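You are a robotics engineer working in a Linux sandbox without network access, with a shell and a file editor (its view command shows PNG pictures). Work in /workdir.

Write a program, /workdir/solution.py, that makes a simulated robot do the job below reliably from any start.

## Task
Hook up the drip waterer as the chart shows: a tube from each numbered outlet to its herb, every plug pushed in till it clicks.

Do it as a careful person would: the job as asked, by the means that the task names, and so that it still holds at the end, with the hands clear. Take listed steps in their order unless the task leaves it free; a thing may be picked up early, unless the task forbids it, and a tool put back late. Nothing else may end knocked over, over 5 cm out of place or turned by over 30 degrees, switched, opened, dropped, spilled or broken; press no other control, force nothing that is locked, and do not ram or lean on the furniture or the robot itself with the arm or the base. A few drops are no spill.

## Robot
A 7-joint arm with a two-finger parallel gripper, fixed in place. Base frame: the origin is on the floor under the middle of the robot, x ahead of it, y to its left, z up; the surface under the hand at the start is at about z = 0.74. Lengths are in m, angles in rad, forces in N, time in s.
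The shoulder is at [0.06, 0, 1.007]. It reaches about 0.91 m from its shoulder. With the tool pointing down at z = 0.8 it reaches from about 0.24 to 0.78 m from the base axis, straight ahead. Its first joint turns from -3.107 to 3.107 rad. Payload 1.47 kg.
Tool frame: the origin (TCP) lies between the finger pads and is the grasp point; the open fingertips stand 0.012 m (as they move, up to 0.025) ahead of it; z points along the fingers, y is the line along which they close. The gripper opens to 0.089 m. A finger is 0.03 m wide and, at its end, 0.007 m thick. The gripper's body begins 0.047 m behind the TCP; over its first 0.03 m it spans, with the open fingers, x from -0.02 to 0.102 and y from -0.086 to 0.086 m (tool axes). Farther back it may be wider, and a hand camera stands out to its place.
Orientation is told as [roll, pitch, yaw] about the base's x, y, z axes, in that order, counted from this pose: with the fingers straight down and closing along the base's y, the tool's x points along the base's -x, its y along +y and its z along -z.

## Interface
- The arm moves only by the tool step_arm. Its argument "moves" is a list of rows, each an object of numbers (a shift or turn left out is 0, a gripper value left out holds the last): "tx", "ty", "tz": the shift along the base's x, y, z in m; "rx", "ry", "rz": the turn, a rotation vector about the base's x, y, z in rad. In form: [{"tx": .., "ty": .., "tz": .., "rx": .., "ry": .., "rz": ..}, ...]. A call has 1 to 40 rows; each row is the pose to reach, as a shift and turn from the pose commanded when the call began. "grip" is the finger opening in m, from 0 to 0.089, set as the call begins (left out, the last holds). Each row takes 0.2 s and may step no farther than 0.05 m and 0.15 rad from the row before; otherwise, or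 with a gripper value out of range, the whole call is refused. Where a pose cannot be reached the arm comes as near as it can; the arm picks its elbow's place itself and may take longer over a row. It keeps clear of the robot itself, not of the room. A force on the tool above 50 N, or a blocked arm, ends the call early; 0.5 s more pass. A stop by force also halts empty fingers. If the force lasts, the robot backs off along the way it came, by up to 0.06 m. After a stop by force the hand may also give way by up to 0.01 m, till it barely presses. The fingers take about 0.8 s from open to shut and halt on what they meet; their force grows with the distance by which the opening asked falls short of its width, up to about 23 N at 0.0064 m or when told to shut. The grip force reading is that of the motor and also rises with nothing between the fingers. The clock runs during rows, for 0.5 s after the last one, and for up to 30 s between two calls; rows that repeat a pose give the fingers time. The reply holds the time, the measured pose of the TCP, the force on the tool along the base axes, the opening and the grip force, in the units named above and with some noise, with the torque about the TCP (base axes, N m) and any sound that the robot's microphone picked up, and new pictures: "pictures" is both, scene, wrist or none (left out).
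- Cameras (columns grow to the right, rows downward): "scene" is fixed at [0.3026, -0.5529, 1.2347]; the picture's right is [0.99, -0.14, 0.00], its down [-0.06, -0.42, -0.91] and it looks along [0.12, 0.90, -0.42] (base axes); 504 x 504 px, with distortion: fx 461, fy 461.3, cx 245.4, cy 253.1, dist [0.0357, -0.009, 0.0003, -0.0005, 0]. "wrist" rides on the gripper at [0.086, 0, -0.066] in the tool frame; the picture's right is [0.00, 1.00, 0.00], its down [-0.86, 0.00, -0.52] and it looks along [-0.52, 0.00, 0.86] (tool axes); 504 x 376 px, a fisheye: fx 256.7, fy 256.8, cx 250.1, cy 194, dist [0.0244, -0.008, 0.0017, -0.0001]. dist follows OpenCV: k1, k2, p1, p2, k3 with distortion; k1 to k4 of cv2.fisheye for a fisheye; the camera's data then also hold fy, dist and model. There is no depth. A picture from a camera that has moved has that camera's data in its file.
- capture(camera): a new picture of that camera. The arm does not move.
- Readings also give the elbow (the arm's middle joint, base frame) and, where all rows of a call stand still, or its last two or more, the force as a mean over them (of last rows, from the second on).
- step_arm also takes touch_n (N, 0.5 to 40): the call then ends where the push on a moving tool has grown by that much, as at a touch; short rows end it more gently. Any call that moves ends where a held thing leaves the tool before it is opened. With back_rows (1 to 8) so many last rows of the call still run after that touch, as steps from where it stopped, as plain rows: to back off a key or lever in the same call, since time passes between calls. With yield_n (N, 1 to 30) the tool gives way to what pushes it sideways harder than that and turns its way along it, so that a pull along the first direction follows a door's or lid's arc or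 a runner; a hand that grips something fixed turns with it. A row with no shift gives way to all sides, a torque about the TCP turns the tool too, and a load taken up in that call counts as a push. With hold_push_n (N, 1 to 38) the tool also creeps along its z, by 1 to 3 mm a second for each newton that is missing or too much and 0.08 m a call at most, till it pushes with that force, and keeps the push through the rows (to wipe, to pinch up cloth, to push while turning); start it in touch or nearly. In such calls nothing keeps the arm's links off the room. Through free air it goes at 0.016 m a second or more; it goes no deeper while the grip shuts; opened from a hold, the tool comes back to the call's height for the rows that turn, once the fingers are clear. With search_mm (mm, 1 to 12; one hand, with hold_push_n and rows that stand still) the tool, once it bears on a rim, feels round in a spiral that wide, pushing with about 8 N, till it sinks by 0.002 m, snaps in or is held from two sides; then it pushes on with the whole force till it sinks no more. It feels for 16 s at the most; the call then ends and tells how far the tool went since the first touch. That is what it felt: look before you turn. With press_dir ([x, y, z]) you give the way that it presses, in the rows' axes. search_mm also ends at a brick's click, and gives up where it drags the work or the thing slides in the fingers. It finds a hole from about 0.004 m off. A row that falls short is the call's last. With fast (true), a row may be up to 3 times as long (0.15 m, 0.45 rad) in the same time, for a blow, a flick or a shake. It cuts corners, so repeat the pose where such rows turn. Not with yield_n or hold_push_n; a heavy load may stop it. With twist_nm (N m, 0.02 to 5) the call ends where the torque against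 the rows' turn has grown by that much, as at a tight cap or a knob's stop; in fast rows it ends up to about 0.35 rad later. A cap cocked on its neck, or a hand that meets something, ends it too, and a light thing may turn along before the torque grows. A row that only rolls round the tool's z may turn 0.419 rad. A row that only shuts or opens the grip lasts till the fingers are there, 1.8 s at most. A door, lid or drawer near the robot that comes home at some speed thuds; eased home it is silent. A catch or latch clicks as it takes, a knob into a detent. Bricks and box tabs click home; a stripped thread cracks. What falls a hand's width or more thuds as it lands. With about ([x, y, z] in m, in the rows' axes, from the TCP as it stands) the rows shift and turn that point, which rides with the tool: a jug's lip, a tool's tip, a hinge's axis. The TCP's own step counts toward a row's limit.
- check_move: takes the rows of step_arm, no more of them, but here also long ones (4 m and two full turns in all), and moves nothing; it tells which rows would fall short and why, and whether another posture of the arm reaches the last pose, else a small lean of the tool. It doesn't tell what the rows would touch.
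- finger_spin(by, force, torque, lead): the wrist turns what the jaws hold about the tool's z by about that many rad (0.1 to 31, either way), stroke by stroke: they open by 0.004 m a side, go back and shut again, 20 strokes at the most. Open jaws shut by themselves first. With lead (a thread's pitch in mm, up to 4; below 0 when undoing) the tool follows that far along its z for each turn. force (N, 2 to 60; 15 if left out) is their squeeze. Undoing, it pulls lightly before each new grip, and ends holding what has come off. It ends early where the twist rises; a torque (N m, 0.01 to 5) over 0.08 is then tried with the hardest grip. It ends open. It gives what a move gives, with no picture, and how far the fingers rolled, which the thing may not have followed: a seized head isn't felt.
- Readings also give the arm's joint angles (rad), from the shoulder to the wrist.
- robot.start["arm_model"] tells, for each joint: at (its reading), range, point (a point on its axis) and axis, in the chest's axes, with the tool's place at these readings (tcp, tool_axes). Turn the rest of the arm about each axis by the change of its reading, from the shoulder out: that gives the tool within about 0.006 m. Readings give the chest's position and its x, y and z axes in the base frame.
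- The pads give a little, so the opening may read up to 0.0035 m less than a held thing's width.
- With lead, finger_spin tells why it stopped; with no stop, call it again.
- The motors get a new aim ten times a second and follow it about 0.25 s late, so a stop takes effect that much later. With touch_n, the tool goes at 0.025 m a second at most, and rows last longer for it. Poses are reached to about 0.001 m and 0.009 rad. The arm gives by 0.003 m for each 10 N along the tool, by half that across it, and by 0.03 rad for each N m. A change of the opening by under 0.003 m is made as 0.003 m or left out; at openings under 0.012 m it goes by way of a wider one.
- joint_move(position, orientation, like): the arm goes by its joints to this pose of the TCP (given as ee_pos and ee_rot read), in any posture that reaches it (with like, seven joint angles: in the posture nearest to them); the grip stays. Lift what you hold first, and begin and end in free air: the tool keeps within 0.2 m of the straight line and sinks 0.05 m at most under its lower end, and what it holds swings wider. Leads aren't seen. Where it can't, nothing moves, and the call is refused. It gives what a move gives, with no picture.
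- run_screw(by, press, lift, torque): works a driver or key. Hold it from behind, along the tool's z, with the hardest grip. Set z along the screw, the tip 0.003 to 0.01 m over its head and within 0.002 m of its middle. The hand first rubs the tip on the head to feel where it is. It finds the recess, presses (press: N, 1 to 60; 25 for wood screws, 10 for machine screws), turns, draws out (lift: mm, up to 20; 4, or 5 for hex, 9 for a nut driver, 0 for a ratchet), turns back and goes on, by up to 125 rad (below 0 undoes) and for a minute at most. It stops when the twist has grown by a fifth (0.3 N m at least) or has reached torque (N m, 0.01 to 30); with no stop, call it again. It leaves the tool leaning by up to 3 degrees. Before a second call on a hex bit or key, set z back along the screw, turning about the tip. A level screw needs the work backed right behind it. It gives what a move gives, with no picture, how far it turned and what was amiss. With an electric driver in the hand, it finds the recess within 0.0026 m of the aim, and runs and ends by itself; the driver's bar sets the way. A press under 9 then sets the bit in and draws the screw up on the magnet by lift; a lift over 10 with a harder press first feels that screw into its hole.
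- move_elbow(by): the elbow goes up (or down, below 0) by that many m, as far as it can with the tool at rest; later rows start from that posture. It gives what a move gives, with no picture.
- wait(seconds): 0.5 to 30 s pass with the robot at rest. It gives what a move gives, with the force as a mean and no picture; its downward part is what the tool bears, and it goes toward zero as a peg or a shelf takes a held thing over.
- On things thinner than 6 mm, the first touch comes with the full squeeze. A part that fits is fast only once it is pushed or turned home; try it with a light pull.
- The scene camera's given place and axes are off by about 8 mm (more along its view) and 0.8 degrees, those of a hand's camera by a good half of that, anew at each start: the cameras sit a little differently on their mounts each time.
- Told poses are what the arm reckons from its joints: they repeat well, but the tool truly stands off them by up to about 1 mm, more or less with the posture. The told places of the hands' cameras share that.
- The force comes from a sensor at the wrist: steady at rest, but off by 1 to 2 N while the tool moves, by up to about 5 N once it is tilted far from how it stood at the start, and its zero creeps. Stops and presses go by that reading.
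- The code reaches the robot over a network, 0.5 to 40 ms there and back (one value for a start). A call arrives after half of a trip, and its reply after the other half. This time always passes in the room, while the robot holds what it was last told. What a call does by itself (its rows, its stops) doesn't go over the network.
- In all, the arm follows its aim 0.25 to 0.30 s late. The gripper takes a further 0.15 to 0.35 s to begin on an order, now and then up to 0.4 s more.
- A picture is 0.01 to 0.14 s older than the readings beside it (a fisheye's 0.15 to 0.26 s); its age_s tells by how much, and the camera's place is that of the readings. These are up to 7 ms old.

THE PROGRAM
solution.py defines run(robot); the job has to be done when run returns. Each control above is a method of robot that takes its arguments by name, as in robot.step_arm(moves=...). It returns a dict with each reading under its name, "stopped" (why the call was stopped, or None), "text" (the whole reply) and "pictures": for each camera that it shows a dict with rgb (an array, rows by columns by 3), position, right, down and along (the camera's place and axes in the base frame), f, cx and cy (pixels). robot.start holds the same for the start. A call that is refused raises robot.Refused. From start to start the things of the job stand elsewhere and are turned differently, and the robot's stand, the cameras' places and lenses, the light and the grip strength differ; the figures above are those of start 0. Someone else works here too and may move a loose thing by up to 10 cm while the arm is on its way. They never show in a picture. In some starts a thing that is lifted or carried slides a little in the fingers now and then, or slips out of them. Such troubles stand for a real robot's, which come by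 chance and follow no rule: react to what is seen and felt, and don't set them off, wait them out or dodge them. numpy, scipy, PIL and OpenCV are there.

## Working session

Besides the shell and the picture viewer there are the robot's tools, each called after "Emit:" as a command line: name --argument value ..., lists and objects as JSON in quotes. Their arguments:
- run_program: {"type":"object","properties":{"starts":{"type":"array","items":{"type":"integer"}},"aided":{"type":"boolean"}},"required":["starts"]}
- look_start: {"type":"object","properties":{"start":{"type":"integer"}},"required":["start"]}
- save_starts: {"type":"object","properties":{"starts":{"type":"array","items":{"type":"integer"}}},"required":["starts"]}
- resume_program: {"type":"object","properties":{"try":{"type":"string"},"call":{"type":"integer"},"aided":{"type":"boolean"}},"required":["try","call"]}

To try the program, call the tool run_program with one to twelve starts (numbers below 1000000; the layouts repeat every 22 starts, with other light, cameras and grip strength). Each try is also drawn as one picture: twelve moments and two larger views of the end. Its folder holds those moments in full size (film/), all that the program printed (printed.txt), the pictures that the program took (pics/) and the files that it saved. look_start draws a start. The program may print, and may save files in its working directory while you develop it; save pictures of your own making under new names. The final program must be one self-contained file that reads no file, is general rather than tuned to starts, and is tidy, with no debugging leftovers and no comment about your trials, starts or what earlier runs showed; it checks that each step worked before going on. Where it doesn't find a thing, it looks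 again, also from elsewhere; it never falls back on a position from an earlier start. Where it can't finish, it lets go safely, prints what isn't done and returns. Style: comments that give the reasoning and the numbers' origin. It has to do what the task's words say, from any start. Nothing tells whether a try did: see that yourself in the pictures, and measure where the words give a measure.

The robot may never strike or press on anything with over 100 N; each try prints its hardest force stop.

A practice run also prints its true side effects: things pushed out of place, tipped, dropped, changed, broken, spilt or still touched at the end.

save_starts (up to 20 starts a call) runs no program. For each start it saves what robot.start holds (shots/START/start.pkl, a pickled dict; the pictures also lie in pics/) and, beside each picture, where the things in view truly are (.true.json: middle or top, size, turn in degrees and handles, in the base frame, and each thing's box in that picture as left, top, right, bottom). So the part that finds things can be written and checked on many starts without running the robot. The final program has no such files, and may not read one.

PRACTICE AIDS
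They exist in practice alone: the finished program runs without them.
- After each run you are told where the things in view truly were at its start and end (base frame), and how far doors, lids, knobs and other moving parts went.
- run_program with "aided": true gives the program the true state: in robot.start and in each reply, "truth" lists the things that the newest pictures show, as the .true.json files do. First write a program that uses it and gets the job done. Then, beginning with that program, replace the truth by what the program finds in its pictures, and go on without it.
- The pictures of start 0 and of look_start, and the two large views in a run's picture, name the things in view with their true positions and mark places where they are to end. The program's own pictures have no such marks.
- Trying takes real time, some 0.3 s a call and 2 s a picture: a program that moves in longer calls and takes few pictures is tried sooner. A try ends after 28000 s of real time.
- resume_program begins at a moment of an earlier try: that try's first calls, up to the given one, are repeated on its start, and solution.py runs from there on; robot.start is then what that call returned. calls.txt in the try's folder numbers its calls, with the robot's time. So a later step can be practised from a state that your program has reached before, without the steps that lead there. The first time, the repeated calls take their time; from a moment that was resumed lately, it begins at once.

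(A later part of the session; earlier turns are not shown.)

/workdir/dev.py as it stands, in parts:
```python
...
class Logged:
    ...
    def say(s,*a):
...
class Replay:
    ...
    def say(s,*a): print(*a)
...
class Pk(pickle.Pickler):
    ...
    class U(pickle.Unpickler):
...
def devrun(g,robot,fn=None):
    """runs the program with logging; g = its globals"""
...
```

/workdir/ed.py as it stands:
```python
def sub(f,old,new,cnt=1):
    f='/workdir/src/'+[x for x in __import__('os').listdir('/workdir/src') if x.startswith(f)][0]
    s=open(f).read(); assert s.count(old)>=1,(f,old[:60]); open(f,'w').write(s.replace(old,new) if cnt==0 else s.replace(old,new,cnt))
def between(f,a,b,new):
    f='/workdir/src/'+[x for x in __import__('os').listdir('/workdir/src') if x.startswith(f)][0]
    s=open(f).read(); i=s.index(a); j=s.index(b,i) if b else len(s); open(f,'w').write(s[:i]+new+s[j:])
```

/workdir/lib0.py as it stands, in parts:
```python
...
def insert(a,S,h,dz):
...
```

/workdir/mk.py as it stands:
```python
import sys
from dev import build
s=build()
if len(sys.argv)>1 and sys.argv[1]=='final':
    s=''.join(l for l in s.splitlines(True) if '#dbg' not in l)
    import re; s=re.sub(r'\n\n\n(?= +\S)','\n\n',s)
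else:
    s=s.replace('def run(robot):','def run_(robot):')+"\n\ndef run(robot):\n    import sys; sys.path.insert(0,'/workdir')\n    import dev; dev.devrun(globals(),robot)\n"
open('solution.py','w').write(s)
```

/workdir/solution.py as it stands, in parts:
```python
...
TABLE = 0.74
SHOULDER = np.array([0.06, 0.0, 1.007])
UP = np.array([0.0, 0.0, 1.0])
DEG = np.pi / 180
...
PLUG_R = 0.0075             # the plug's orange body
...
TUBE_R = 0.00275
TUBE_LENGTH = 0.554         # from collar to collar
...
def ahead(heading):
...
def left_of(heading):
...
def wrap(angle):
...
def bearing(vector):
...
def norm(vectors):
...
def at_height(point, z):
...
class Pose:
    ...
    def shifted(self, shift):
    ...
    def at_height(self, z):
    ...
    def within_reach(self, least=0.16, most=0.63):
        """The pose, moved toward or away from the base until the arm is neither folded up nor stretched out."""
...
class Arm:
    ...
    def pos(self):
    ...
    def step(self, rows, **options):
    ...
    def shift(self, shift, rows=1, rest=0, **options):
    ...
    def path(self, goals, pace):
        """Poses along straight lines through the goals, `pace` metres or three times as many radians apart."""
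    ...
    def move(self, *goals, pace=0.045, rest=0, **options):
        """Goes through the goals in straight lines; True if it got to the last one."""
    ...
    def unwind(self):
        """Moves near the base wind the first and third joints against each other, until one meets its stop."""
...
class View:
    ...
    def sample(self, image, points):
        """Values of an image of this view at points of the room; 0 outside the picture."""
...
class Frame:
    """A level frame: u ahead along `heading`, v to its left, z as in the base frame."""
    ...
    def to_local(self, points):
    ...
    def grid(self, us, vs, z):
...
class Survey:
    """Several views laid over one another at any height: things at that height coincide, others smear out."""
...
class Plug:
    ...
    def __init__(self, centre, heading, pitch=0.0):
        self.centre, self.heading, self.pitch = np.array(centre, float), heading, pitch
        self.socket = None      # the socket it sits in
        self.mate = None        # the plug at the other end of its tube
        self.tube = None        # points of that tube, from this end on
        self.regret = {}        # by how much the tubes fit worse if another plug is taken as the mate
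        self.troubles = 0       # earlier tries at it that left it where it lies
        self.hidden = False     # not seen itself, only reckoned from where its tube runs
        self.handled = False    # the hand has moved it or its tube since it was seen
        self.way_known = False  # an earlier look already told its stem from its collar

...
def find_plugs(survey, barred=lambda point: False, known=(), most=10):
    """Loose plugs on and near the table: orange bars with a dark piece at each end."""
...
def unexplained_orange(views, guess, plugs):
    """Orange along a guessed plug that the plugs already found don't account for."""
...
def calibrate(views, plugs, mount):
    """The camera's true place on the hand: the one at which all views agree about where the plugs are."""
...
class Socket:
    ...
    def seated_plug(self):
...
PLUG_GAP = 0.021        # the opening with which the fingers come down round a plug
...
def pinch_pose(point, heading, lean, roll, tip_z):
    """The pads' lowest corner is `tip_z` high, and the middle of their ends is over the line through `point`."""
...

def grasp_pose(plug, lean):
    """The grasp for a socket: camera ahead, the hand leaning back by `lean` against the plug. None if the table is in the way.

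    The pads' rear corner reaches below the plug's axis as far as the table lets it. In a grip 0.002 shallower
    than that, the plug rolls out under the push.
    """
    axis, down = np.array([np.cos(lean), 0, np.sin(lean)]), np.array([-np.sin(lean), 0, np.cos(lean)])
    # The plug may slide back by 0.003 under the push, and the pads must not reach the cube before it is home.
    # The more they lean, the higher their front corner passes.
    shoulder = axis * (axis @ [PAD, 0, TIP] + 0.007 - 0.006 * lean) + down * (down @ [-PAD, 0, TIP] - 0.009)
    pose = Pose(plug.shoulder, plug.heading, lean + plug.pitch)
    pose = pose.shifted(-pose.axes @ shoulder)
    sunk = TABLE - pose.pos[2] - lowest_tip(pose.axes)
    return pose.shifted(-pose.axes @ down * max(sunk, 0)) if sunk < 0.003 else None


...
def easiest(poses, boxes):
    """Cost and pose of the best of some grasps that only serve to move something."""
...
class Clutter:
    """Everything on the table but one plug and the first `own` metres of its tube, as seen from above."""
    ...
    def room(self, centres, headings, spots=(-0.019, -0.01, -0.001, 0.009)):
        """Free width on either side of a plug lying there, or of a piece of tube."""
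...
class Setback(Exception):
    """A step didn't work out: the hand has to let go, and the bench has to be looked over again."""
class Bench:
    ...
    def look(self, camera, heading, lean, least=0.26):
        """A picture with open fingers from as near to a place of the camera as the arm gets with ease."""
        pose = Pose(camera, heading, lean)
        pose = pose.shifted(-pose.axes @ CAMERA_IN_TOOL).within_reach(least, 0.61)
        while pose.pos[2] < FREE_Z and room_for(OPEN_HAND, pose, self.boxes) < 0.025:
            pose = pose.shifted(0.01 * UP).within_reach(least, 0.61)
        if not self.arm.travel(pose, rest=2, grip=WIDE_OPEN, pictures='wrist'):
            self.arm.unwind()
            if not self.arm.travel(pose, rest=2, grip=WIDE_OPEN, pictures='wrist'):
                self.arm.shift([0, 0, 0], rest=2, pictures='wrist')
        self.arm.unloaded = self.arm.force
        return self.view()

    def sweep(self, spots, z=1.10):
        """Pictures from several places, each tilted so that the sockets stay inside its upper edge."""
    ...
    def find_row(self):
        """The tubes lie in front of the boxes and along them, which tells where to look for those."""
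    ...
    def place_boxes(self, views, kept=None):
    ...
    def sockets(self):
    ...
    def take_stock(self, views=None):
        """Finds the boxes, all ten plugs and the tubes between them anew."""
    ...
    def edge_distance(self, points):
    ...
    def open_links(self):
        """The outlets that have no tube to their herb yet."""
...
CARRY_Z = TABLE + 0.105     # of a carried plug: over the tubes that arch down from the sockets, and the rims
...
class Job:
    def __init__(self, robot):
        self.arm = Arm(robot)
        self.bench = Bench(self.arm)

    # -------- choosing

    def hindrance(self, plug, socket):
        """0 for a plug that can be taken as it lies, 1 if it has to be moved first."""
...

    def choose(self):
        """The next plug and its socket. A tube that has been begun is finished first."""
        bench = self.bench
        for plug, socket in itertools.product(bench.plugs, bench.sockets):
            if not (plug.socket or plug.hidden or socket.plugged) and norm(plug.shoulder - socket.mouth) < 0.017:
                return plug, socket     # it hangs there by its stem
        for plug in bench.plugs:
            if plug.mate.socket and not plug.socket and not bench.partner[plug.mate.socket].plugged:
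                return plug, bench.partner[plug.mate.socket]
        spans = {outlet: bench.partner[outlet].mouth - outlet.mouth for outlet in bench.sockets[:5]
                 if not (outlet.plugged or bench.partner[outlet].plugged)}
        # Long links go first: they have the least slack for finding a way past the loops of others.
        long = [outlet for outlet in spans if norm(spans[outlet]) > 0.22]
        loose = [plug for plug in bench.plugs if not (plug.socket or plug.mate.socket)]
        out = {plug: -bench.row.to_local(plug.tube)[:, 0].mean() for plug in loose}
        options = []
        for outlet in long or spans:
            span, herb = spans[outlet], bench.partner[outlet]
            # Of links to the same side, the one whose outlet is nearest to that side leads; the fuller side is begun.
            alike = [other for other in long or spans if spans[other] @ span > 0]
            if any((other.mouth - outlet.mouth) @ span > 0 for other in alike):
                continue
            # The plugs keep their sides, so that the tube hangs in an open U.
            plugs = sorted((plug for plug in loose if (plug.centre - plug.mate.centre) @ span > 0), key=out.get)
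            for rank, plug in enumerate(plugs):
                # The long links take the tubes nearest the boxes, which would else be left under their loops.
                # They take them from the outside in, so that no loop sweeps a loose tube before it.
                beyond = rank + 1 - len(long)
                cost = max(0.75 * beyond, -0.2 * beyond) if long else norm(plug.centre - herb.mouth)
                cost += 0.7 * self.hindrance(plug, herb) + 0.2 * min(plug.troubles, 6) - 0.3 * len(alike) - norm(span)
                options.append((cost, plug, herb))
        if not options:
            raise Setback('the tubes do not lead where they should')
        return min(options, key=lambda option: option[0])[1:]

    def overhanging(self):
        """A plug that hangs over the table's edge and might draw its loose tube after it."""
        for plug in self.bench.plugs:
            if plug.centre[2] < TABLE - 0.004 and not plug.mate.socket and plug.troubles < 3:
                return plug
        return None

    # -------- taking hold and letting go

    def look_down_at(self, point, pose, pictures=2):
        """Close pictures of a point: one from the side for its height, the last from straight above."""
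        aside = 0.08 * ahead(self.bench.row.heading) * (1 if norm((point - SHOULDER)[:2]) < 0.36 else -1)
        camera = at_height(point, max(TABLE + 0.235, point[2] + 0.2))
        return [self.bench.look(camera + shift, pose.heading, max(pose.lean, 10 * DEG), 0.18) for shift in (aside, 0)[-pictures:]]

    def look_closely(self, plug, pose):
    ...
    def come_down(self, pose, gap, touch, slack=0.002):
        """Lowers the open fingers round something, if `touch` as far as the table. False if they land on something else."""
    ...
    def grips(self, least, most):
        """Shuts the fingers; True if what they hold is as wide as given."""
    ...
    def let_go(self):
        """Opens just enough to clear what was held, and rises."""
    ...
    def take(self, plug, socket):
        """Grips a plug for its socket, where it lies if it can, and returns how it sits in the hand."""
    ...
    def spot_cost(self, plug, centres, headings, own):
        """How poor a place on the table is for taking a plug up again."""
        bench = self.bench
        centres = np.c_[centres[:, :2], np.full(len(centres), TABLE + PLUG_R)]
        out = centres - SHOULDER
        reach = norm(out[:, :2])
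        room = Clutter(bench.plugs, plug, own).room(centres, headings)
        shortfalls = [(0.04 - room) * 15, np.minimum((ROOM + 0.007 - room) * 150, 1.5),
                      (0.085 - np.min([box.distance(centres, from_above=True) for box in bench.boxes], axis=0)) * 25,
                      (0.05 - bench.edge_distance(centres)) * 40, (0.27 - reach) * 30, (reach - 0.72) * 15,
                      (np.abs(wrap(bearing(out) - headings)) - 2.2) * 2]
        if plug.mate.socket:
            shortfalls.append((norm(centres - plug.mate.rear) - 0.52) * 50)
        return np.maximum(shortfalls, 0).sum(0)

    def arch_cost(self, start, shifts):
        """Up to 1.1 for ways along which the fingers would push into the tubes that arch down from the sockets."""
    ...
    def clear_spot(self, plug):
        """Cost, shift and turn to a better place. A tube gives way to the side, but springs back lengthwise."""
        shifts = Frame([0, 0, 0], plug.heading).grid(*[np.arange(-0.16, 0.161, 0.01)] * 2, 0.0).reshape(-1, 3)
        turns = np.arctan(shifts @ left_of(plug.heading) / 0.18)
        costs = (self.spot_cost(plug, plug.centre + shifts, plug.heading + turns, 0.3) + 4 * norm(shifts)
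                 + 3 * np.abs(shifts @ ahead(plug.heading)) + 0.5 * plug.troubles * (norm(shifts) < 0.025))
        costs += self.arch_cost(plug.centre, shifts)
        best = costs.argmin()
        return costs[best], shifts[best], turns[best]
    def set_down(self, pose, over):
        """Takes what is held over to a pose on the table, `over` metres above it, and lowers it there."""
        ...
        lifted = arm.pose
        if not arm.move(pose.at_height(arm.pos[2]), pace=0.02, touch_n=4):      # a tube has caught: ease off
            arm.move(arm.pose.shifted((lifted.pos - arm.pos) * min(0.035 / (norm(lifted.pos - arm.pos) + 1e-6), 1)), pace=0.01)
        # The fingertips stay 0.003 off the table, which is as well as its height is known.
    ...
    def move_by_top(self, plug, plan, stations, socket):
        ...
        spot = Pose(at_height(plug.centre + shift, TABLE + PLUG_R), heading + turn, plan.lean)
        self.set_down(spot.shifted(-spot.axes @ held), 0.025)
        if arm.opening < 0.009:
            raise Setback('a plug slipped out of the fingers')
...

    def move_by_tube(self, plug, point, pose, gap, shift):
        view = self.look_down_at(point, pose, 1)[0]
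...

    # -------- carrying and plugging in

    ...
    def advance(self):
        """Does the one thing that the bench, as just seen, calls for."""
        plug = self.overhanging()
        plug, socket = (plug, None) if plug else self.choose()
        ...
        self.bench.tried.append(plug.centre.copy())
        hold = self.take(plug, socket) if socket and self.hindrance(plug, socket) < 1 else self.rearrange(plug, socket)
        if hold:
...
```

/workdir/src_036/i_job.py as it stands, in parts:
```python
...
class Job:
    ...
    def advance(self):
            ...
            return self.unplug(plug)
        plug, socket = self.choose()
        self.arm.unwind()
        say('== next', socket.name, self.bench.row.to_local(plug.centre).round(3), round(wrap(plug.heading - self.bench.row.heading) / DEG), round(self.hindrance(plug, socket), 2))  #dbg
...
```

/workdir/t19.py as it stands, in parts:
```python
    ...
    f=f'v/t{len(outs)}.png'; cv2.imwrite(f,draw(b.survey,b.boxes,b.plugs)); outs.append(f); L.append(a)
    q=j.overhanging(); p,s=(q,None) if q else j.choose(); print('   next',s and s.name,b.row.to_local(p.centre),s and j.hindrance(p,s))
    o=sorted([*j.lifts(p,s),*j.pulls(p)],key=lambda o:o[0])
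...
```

View /workdir/v/b.png

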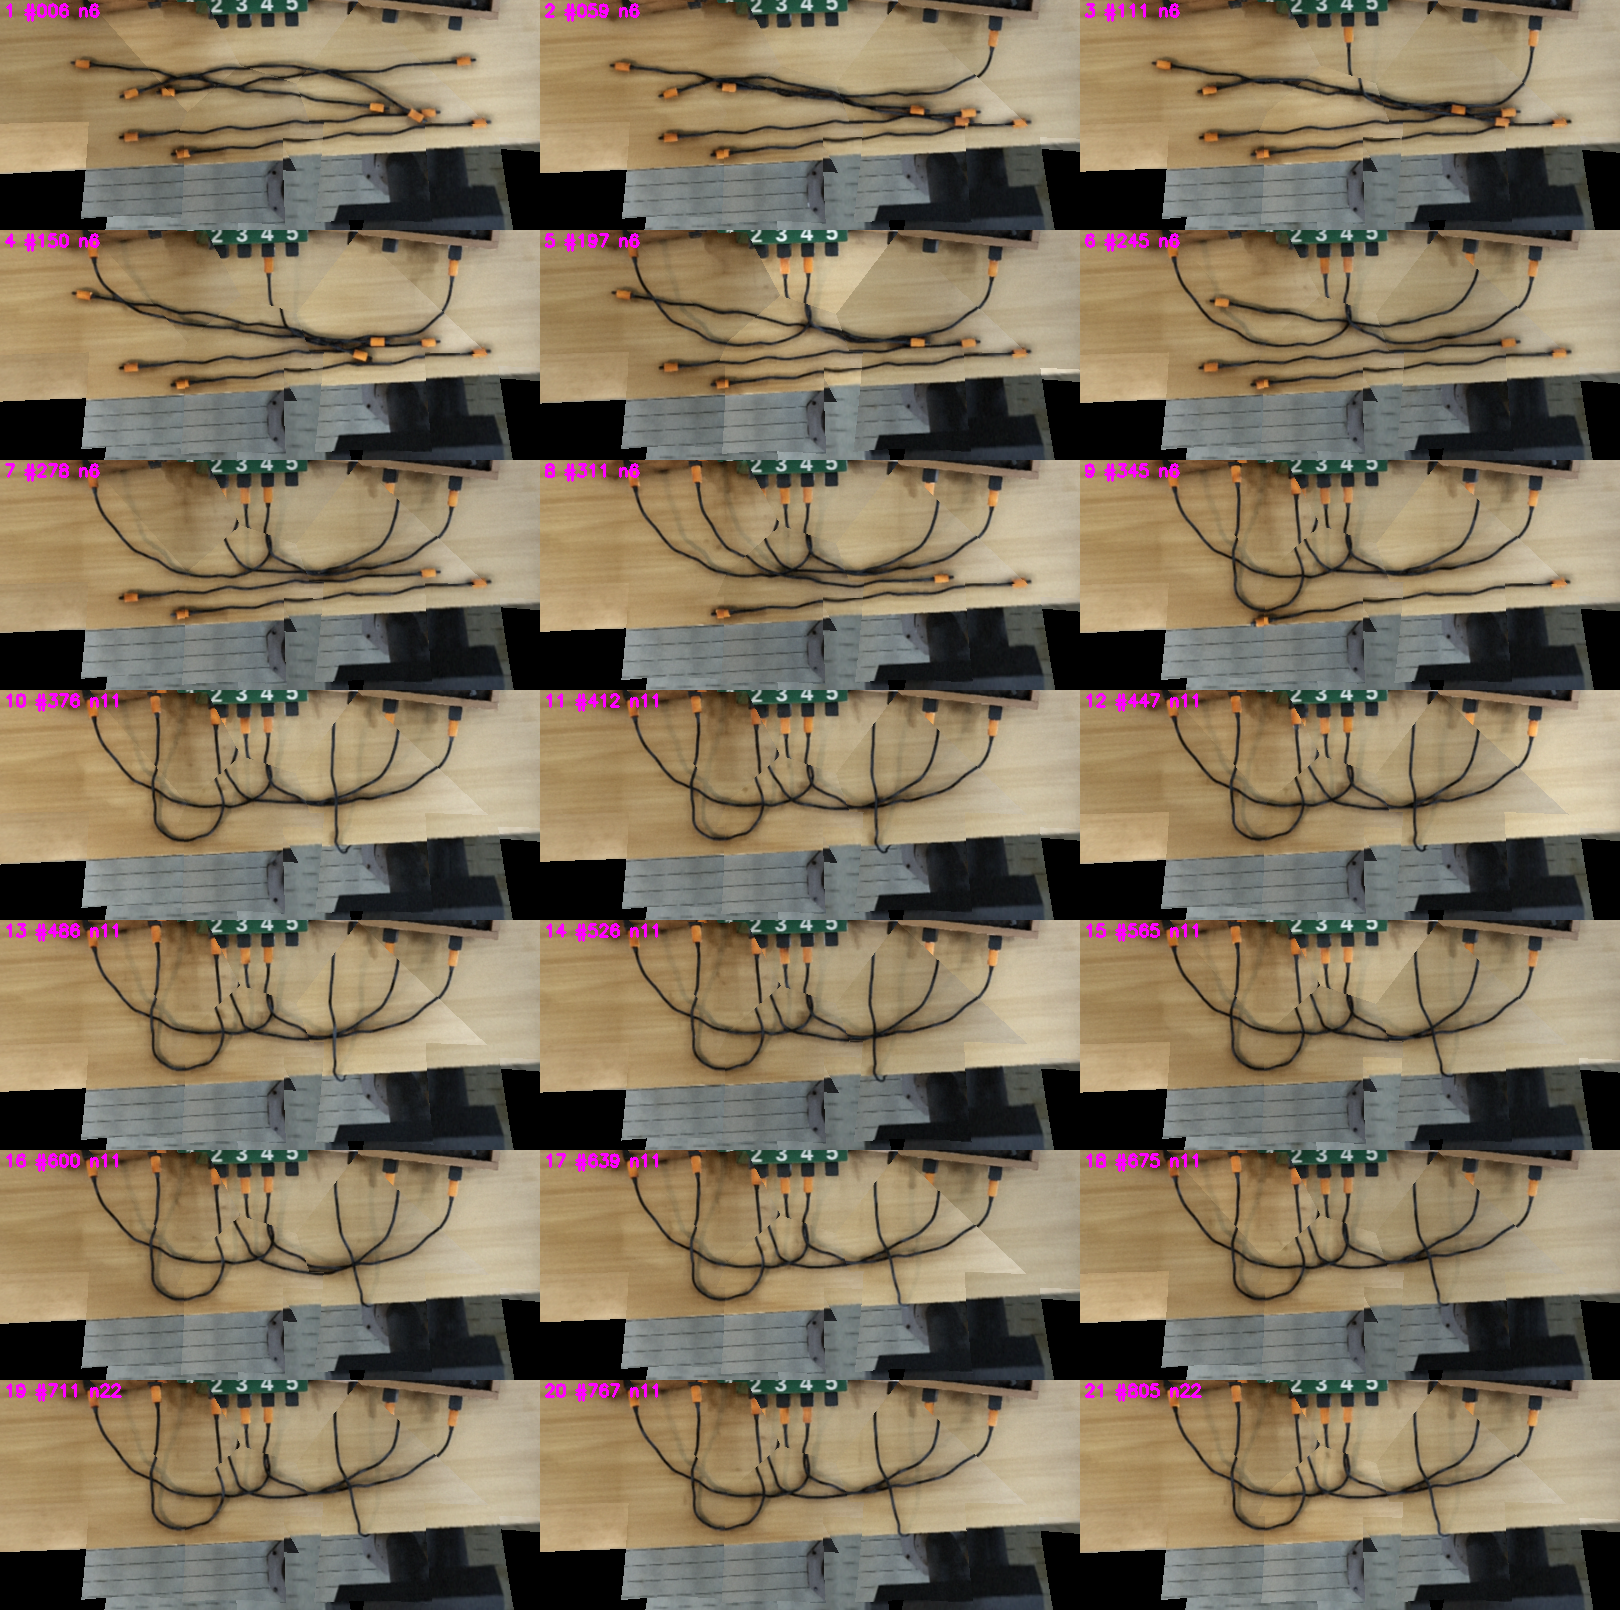

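View /workdir/v/a.png

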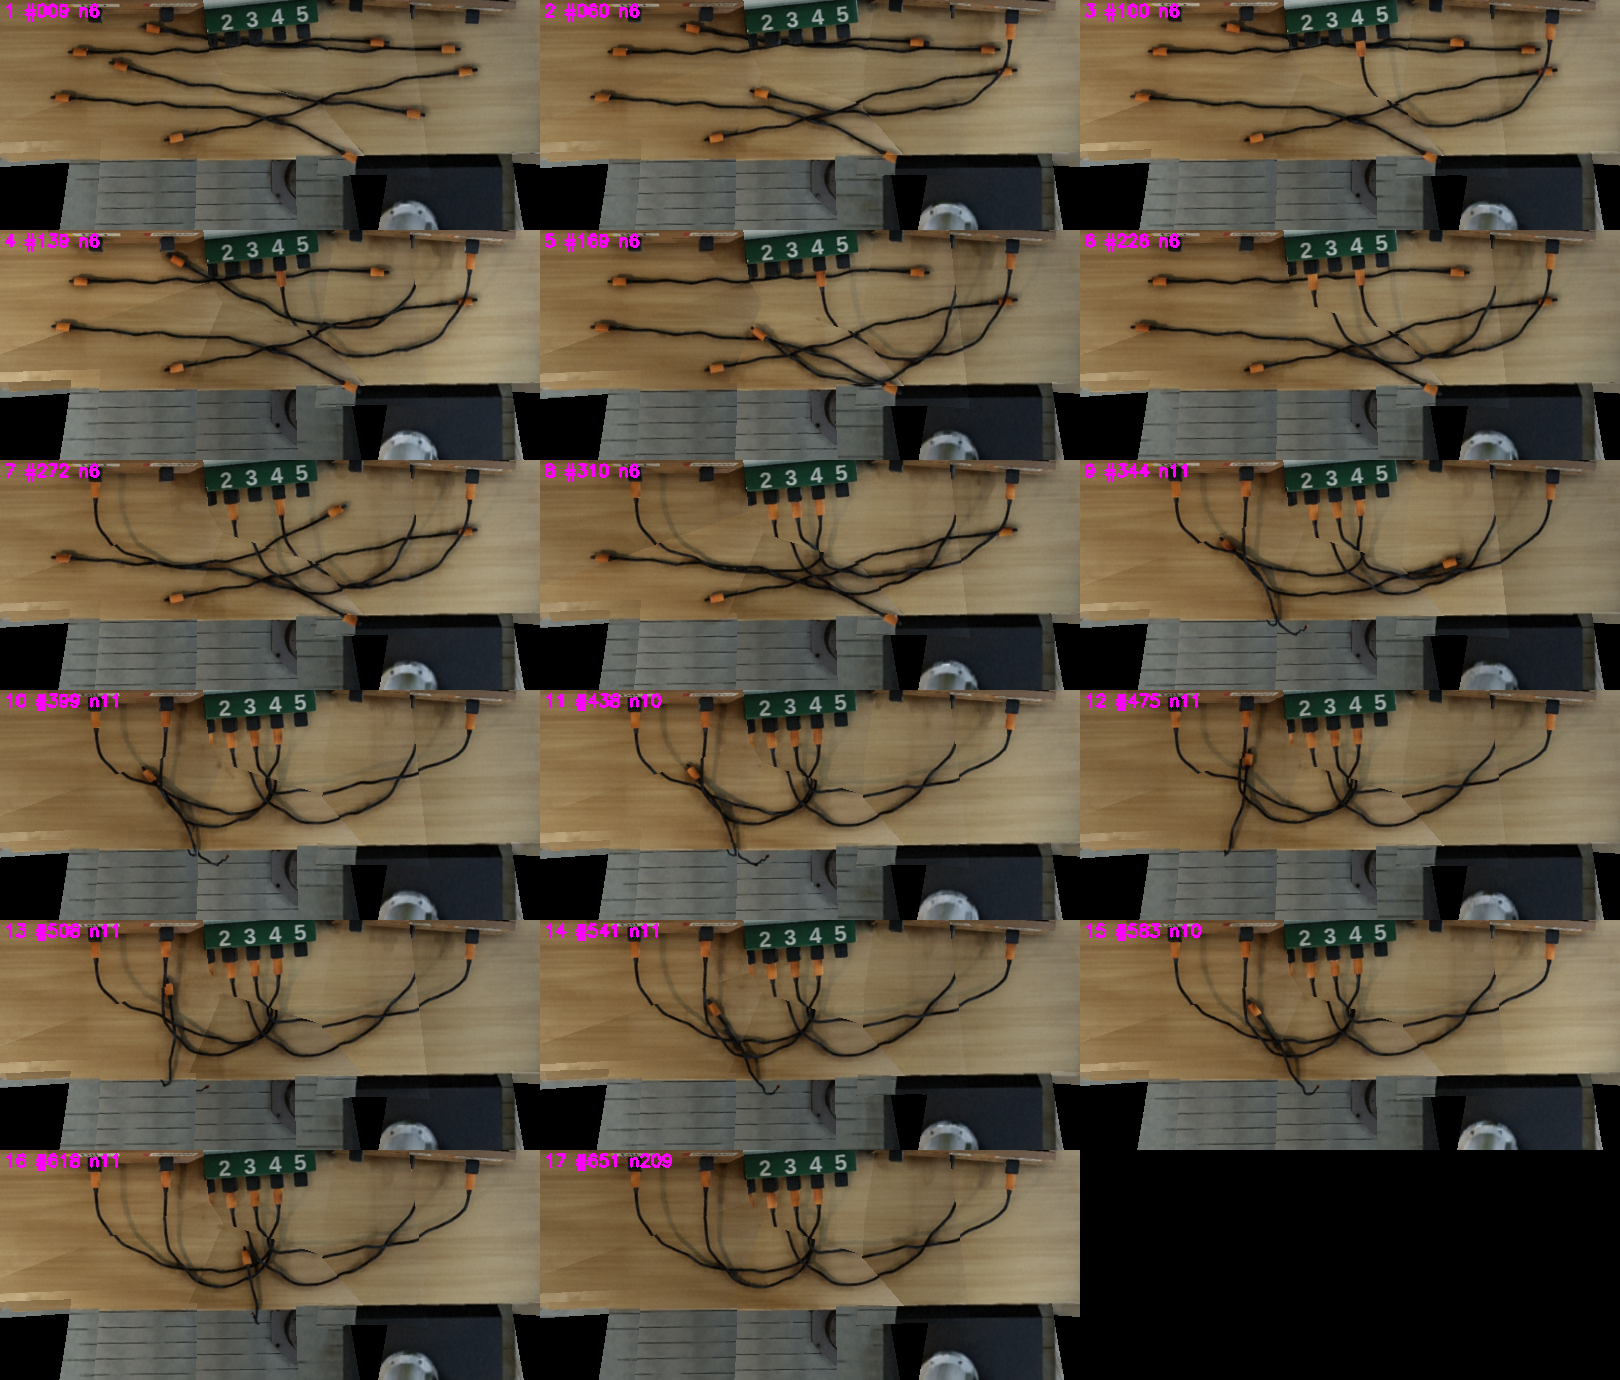

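```bash
cd /workdir; python - <<'E'
from ed import *
between('i','    def choose(self):','    # -------- taking hold and letting go','''    def choose(self):
        """The next plug and its socket; no socket for a plug that only has to be moved."""
        bench = self.bench
        loose = [plug for plug in bench.plugs if not (plug.socket or plug.mate.socket)]
        # Whatever stirs a tube may tip a plug off the table's edge, and its weight draws the tube after it.
        for plug in loose:
            if dangles(plug.mate) and not plug.hidden and plug.troubles < 4:
                plug.aim = self.way_up(plug)
                return plug, None
            if bench.edge_distance(plug.centre) < 0.02 and not dangles(plug) and plug.troubles < 3:
                return plug, None
        for plug, socket in itertools.product(bench.plugs, bench.sockets):
            if not (plug.socket or plug.hidden or socket.plugged) and norm(plug.shoulder - socket.mouth) < 0.017:
                return plug, socket     # it hangs there by its stem
        for plug in bench.plugs:        # a tube that has been begun is finished first
            if plug.mate.socket and not plug.socket and not bench.partner[plug.mate.socket].plugged:
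                return plug, bench.partner[plug.mate.socket]
        spans = {outlet: bench.partner[outlet].mouth - outlet.mouth for outlet in bench.sockets[:5]
                 if not (outlet.plugged or bench.partner[outlet].plugged)}
        if not (spans and loose):
            raise Setback('the tubes do not lead where they should')
        # Long links go first: they have the least slack for finding a way past the loops of others.
        long = {outlet: span for outlet, span in spans.items() if norm(span) > 0.22}
        return self.begin_long(long, loose) if long else self.begin_short(spans, loose)

    def leading(self, plugs, way):
        """Of each tube the plug that lies farther in a direction, from the tube nearest the boxes outward."""
        return sorted((plug for plug in plugs if (plug.centre - plug.mate.centre) @ way > 0),
                      key=lambda plug: -self.bench.row.to_local(plug.tube)[:, 0].mean())

    def begin_long(self, spans, loose):
        """The plug and the herb with which to begin one of the long links."""
        options = []
        for outlet, span in spans.items():
            # Of links to the same side, the one whose outlet is nearest to that side leads; the fuller side is begun.
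            alike = [other for other in spans if spans[other] @ span > 0]
            if any((other.mouth - outlet.mouth) @ span > 0 for other in alike):
                continue
            # The plugs keep their sides, so that the tube hangs in an open U.
            for rank, plug in enumerate(self.leading(loose, span)):
                # The long links take the tubes nearest the boxes, which would else be left under their loops.
                # They take them from the outside in, so that no loop sweeps a loose tube before it.
                herb, beyond = self.bench.partner[outlet], rank + 1 - len(spans)
                cost = max(0.75 * beyond, -0.2 * beyond) + 0.7 * self.hindrance(plug, herb) + 0.2 * min(plug.troubles, 6)
                options.append((cost - 0.3 * len(alike) - norm(span), plug, herb))
        return min(options, key=lambda option: option[0])[1:]

    def begin_short(self, spans, loose):
        """The same for the short links, whose loops reach out to the table's edge and trap any tube that lies there.

        So the link on the robot's side comes last, and the tube for it is first drawn over to that side.
        """
        partner, along = self.bench.partner, left_of(self.bench.row.heading)
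        outlets = sorted(spans, key=lambda outlet: norm(partner[outlet].mouth - SHOULDER))
        first, last = outlets[-1], outlets[0]
        if len(outlets) == 2 and len(loose) == 4:
            way = along * np.sign((last.mouth - first.mouth) @ along)
            lags = {plug: (last.mouth - plug.mate.centre) @ way for plug in self.leading(loose, way)[::-1]}
            spare = min(lags, key=lambda plug: (lags[plug] > 0.1, plug.troubles // 2))
            if lags[spare] > 0.1 and self.drawn < 4:
                self.drawn += 1
                spare.aim = way * (lags[spare] - 0.02)
                return spare, None
            loose = [plug for plug in loose if spare not in (plug, plug.mate)]
        # The end with the shorter way goes first, since a tube that is pushed far bulges over the edge.
        ends = [(plug, partner[first] if (plug.centre - plug.mate.centre) @ spans[first] > 0 else first) for plug in loose]
        return min(ends, key=lambda end: norm(end[0].centre - end[1].mouth) + 0.05 * min(end[0].troubles, 6))

    def way_up(self, plug):
        """The shift along the table by which a plug draws the dangling rest of its tube up over the edge."""
        bench = self.bench
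        brink = plug.tube[np.argmax(bench.edge_distance(plug.tube) < 0.01)]
        headings = bench.row.heading + np.array([75, -75]) * DEG
        spots = brink + (TUBE_LENGTH + 0.12) * np.array([ahead(heading) for heading in headings])
        costs = self.spot_cost(plug, spots, headings, TUBE_LENGTH) + 4 * norm(spots - plug.centre)
        return at_height(spots[costs.argmin()] - plug.centre, 0.0)

''')
sub('i','''        self.bench = Bench(self.arm)
''','''        self.bench = Bench(self.arm)
        self.drawn = 0      # how often the last tube has been drawn aside
''')
sub('c','''        self.hidden = False ''','''        self.aim = np.zeros(3)  # a shift that is wanted of it, when it is moved
        self.hidden = False ''')
sub('g','''def grasp_pose(plug, lean):''','''def dangles(plug):
    """Hanging from the table's edge, lower than the fingers reach."""
    return plug.centre[2] < TABLE - 0.045


def grasp_pose(plug, lean):''')
between('i','''                      (0.05 - bench.edge_distance(centres)) * 40,''','''        return np.maximum(shortfalls, 0).sum(0)''','''                      (0.05 - inside) * 40, (0.03 - inside) * 80, (0.27 - reach) * 30, (reach - 0.72) * 15,
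                      (np.abs(wrap(bearing(out) - headings)) - 2.2) * 2]
        if plug.mate.socket:    # too near the seated end, the tube bulges over the edge
            span = norm(centres - plug.mate.rear)
            shortfalls += [(span - 0.52) * 50, (0.4 - span) * 10]
''')
sub('i','''        reach = norm(out[:, :2])
''','''        reach, inside = norm(out[:, :2]), bench.edge_distance(centres)
''')
between('i','''        shifts = Frame([0, 0, 0], plug.heading).grid(*[np.arange(-0.16''','''        best = costs.argmin()''','''        misses = Frame([0, 0, 0], plug.heading).grid(*[np.arange(-0.24, 0.241, 0.01)] * 2, 0.0).reshape(-1, 3)
        shifts = plug.aim + misses
        turns = np.arctan2(shifts @ left_of(plug.heading), 0.18 + np.maximum(shifts @ ahead(plug.heading), 0))
        costs = (self.spot_cost(plug, plug.centre + shifts, plug.heading + turns, 0.3) + self.arch_cost(plug.centre, shifts)
                 + 4 * norm(misses) + 3 * np.abs(misses @ ahead(plug.heading)) + 0.5 * plug.troubles * (norm(shifts) < 0.025))
''')
sub('i','''        if not arm.move(pose.at_height(arm.pos[2]), pace=0.02, touch_n=4):      # a tube has caught: ease off
''','''        way = [step.within_reach(0.14, 0.64) for step in arm.path([pose.at_height(arm.pos[2])], 0.06)]
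        if not arm.move(*way, pace=0.02, touch_n=4):      # a tube has caught: ease off
''')
sub('i','''        self.set_down(spot.shifted(-spot.axes @ held), 0.025)
''','''        over_arches = norm(shift) > 0.15 and self.arch_cost(plug.centre, shift[None]) > 0.5
        self.set_down(spot.shifted(-spot.axes @ held), CARRY_Z - TABLE if over_arches else 0.025)
''')
between('i','    def move_by_tube(self, plug, point, pose, gap, shift):','    # -------- carrying and plugging in','''    def grip_tube(self, plug, point, pose, gap):
        """Shuts the fingers on a plug's tube at a point of it."""
        view = self.look_down_at(point, pose, 1)[0]
        aside = np.arange(-0.009, 0.0091, 0.0005)
        profile = view.sample(view.rubber, Frame(point, pose.heading).grid([-0.005, 0, 0.005], aside, point[2])).mean(0)
        profile = ndimage.uniform_filter1d(profile, 11)
        best = np.argmax(profile - 10 * np.abs(aside))
        say('tube at', self.bench.row.to_local(point).round(3), profile[best], aside[best], gap)  #dbg
        pose = pose.shifted(left_of(pose.heading) * aside[best])
        plug.handled = plug.mate.handled = True
        # If a finger lands on a neighbouring tube, that one is taken along.
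        for width in (gap, gap + 0.012, gap + 0.024) if profile[best] > 0.4 else ():
            if self.come_down(pose, width, True):
                if self.grips(0.0025, 0.008 if width == gap else 0.013):
                    return
                break
            self.arm.shift(UP * 0.02)
        raise Setback('a tube could not be gripped')

    def move_by_tube(self, plug, point, pose, gap, shift):
        say('by tube', self.bench.row.axes @ shift)  #dbg
        self.grip_tube(plug, point, pose, gap)
        self.set_down(self.arm.pose.shifted(shift), 0.02)

    def plan_haul(self, plug):
        """Where to straddle a tube that hangs over the edge, and the hand's poses there and at the end of its run."""
        bench, anchor, tube = self.bench, at_height(plug.mate.rear, TABLE + TUBE_R), plug.mate.tube
        clutter = Clutter(bench.plugs, plug, TUBE_LENGTH)
        brink = max(np.argmax(bench.edge_distance(tube) < 0.015), 10)
        stations = np.arange(brink - 7, brink)
        onward = bearing(tube[stations + 1] - tube[stations - 2])
        best = np.argmax(np.minimum(clutter.room(tube[stations], onward, (-0.012, 0, 0.012)), 0.025) + 0.0005 * stations)
        point, now = tube[stations[best]], bearing(tube[stations[best]] - anchor)
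        options = []
        for span, turn in itertools.product(np.arange(0.3, 0.51, 0.04), np.arange(-84, 85, 3) * DEG):
            end = anchor + span * ahead(bench.row.heading + np.pi + turn)
            way = np.linspace(at_height(point, end[2]), end, 25)
            reach = norm((way - SHOULDER)[:, :2])
            shortfalls = [(0.024 - clutter.tree.query(way[3:, :2])[0].min()) * 80, (0.015 - bench.edge_distance(way).min()) * 200,
                          (0.2 - reach.min()) * 30, (reach.max() - 0.7) * 30, (0.5 - span) * 8]
            options.append((np.maximum(shortfalls, 0).sum() + abs(bench.edge_distance(end)[0] - 0.04) * 5, end))
        end = min(options, key=lambda option: option[0])[1]
        runs = [[pinch_pose(place, heading + turn, lean * DEG, 0.0, TABLE + 0.0008)
                 for place, turn in ((point, 0.0), (end, 0.7 * wrap(bearing(end - anchor) - now)))]
                for heading in (onward[best], wrap(onward[best] + np.pi)) for lean in (0, 20, 40)]
        return point, *min(runs, key=lambda run: sum(min(easiest([pose], bench.boxes)[0], 9) for pose in run))

    def haul(self, plug):
        """Brings up a plug that dangles from the table's edge, the tube's other end being seated.

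        The fingers straddle the tube loosely and run along the edge, so that it slides through them. When most
        of it is up, they shut and lift the rest onto the table.
        """
        arm, anchor = self.arm, at_height(plug.mate.rear, TABLE + PLUG_R)
        point, start, end = self.plan_haul(plug)
        say('haul', self.bench.row.to_local([start.pos, end.pos]).round(3).tolist(), round(start.lean / DEG))  #dbg
        self.grip_tube(plug, point, start, PLUG_GAP)
        arm.shift(UP * 0.0015, grip=0.012)
        way = [step.within_reach(0.14, 0.64) for step in arm.path([end.at_height(arm.pos[2])], 0.03)]
        arm.move(*way, pace=0.015, touch_n=4)
        if not self.grips(0.0025, 0.016):
            raise Setback('a tube slipped out of the fingers')
        pose, out = arm.pose, at_height(arm.pos - anchor, 0.0)
        headings = bearing(out) + np.linspace(-0.9, 0.9, 37)
        ways = np.array([ahead(heading) for heading in headings])
        best = np.argmin(self.spot_cost(plug, anchor + 0.52 * ways, headings, TUBE_LENGTH) + np.abs(headings - bearing(out)))
        # The tube is to lie a little slack, and to leave the fingers more along the row than it reaches them.
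        turn = wrap(headings[best] - pose.heading + np.pi / 2) % np.pi - np.pi / 2
        spot = Pose(at_height(anchor + (norm(out) - 0.03) * ways[best], pose.pos[2]), pose.heading + turn, pose.lean)
        arm.move(pose.shifted(UP * 0.04 - out * 0.03 / norm(out)), pace=0.01, touch_n=4)
        self.set_down(spot, 0.12)

''')
between('i','''        plug = self.overhanging()''','''        self.arm.unwind()''','''        plug, socket = self.choose()
''')
sub('i','''        hold = self.take(plug, socket) if socket''','''        if socket and dangles(plug) and plug.mate.socket:
            return self.haul(plug)
        hold = self.take(plug, socket) if socket''')
E
sed -i 's/q=j.overhanging(); p,s=(q,None) if q else j.choose()/p,s=j.choose()/' t19.py
cat > rs2.py <<'E'
"""python rs2.py 'code' : dev solution that studies the bench, takes seated plugs as clicked, and runs the code"""
import sys,subprocess
subprocess.run(['python','mk.py'])
open('solution.py','a').write('''

def run(robot):
    import sys; sys.path.insert(0,'/workdir')
    import dev
    def fn(robot):
        job=Job(robot); b=bench=job.bench; arm=job.arm
        high=b.find_row(); views=b.sweep(b.SWEEP)
        for s in b.sockets: s.plugged=True
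        for o,h in zip(b.sockets[:5],(9,6,8,7,5)): b.partner.update({o:b.sockets[h],b.sockets[h]:o}); b.sockets[h].name='herb '+o.name[-1]
        b.place_boxes(views)
        plugs=[s.seated_plug() for s in b.sockets if unexplained_orange(views,s.seated_plug(),[])>.25]
        plugs=find_plugs(Survey(views,b.row),b.inside_a_box)
        if len(plugs)>=4: b.mount=calibrate(high+views,plugs,b.mount)
        say('mount',b.mount)
        b.take_stock(views)
        def cycles(n):
            for _ in range(n):
                try: job.advance()
                except Setback as e: say('SETBACK',e)
                job.let_go(); b.take_stock()
                if not b.open_links(): break
%s
    dev.devrun(globals(),robot,fn)
'''%''.join('        '+l+'\n' for l in sys.argv[1].split('\n')))
E
sed -n '372,384p' runs/043_start86/calls.txt | tr '\n' ';'; ls runs/043_start86/pics | grep -o '^3[67][0-9]_wrist.png' | tr '\n' ' '
```

```text
372 1170.6 s step_arm;373 1172.2 s step_arm;374 1178.9 s step_arm;375 1183.1 s joint_move;376 1186.3 s step_arm;377 1188.1 s step_arm;378 1189.8 s step_arm;379 1192.5 s step_arm;380 1193.9 s step_arm;381 1195.2 s step_arm;382 1196.6 s step_arm;383 1197.5 s step_arm;384 1199.1 s step_arm;376_wrist.png 377_wrist.png 378_wrist.png 379_wrist.png 
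```

```bash
cd /workdir && ls && wc -l src/*.py && cat mk.py && cat rs2.py
```

```text
__pycache__
cal0.npy
crop.py
dev.py
e1.py
e2.py
e3.py
e4.py
ed.py
final_043.py
ins.py
ins2.py
ins3.py
lg.sh
lib0.py
mk.py
mm.py
mont.py
off.py
ov.sh
p1.py
p2.py
p3.py
pics
px.sh
rp.py
rs.py
rs2.py
runs
seg.sh
seq.py
shots
solution.py
src
src_021
src_026
src_036
src_037
src_038
src_039
src_043
start0
t1.py
t10.py
t11.py
t12.py
t13.py
t14.py
t15.py
t16.py
t17.py
t18.py
t19.py
t2.py
t20.py
t3.py
t30.py
t31.py
t32.py
t4.py
t5.py
t6.py
t7.py
t8.py
t9.py
tl.py
v
x1.py
xlib.py
   216 src/a_base.py
   182 src/b_view.py
   209 src/c_plugs.py
   138 src/d_boxes.py
   141 src/e_tubes.py
    63 src/f_chart.py
   250 src/g_grasp.py
   178 src/h_bench.py
   667 src/i_job.py
  2044 total
import sys
from dev import build
s=build()
if len(sys.argv)>1 and sys.argv[1]=='final':
    s=''.join(l for l in s.splitlines(True) if '#dbg' not in l)
    import re; s=re.sub(r'\n\n\n(?= +\S)','\n\n',s)
else:
    s=s.replace('def run(robot):','def run_(robot):')+"\n\ndef run(robot):\n    import sys; sys.path.insert(0,'/workdir')\n    import dev; dev.devrun(globals(),robot)\n"
open('solution.py','w').write(s)
"""python rs2.py 'code' : dev solution that studies the bench, takes seated plugs as clicked, and runs the code"""
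import sys,subprocess
subprocess.run(['python','mk.py'])
open('solution.py','a').write('''

def run(robot):
    import sys; sys.path.insert(0,'/workdir')
    import dev
    def fn(robot):
        job=Job(robot); b=bench=job.bench; arm=job.arm
        high=b.find_row(); views=b.sweep(b.SWEEP)
        for s in b.sockets: s.plugged=True
        for o,h in zip(b.sockets[:5],(9,6,8,7,5)): b.partner.update({o:b.sockets[h],b.sockets[h]:o}); b.sockets[h].name='herb '+o.name[-1]
        b.place_boxes(views)
        plugs=[s.seated_plug() for s in b.sockets if unexplained_orange(views,s.seated_plug(),[])>.25]
        plugs=find_plugs(Survey(views,b.row),b.inside_a_box)
        if len(plugs)>=4: b.mount=calibrate(high+views,plugs,b.mount)
        say('mount',b.mount)
        b.take_stock(views)
        def cycles(n):
            for _ in range(n):
                try: job.advance()
                except Setback as e: say('SETBACK',e)
                job.let_go(); b.take_stock()
                if not b.open_links(): break
%s
    dev.devrun(globals(),robot,fn)
'''%''.join('        '+l+'\n' for l in sys.argv[1].split('\n')))
```

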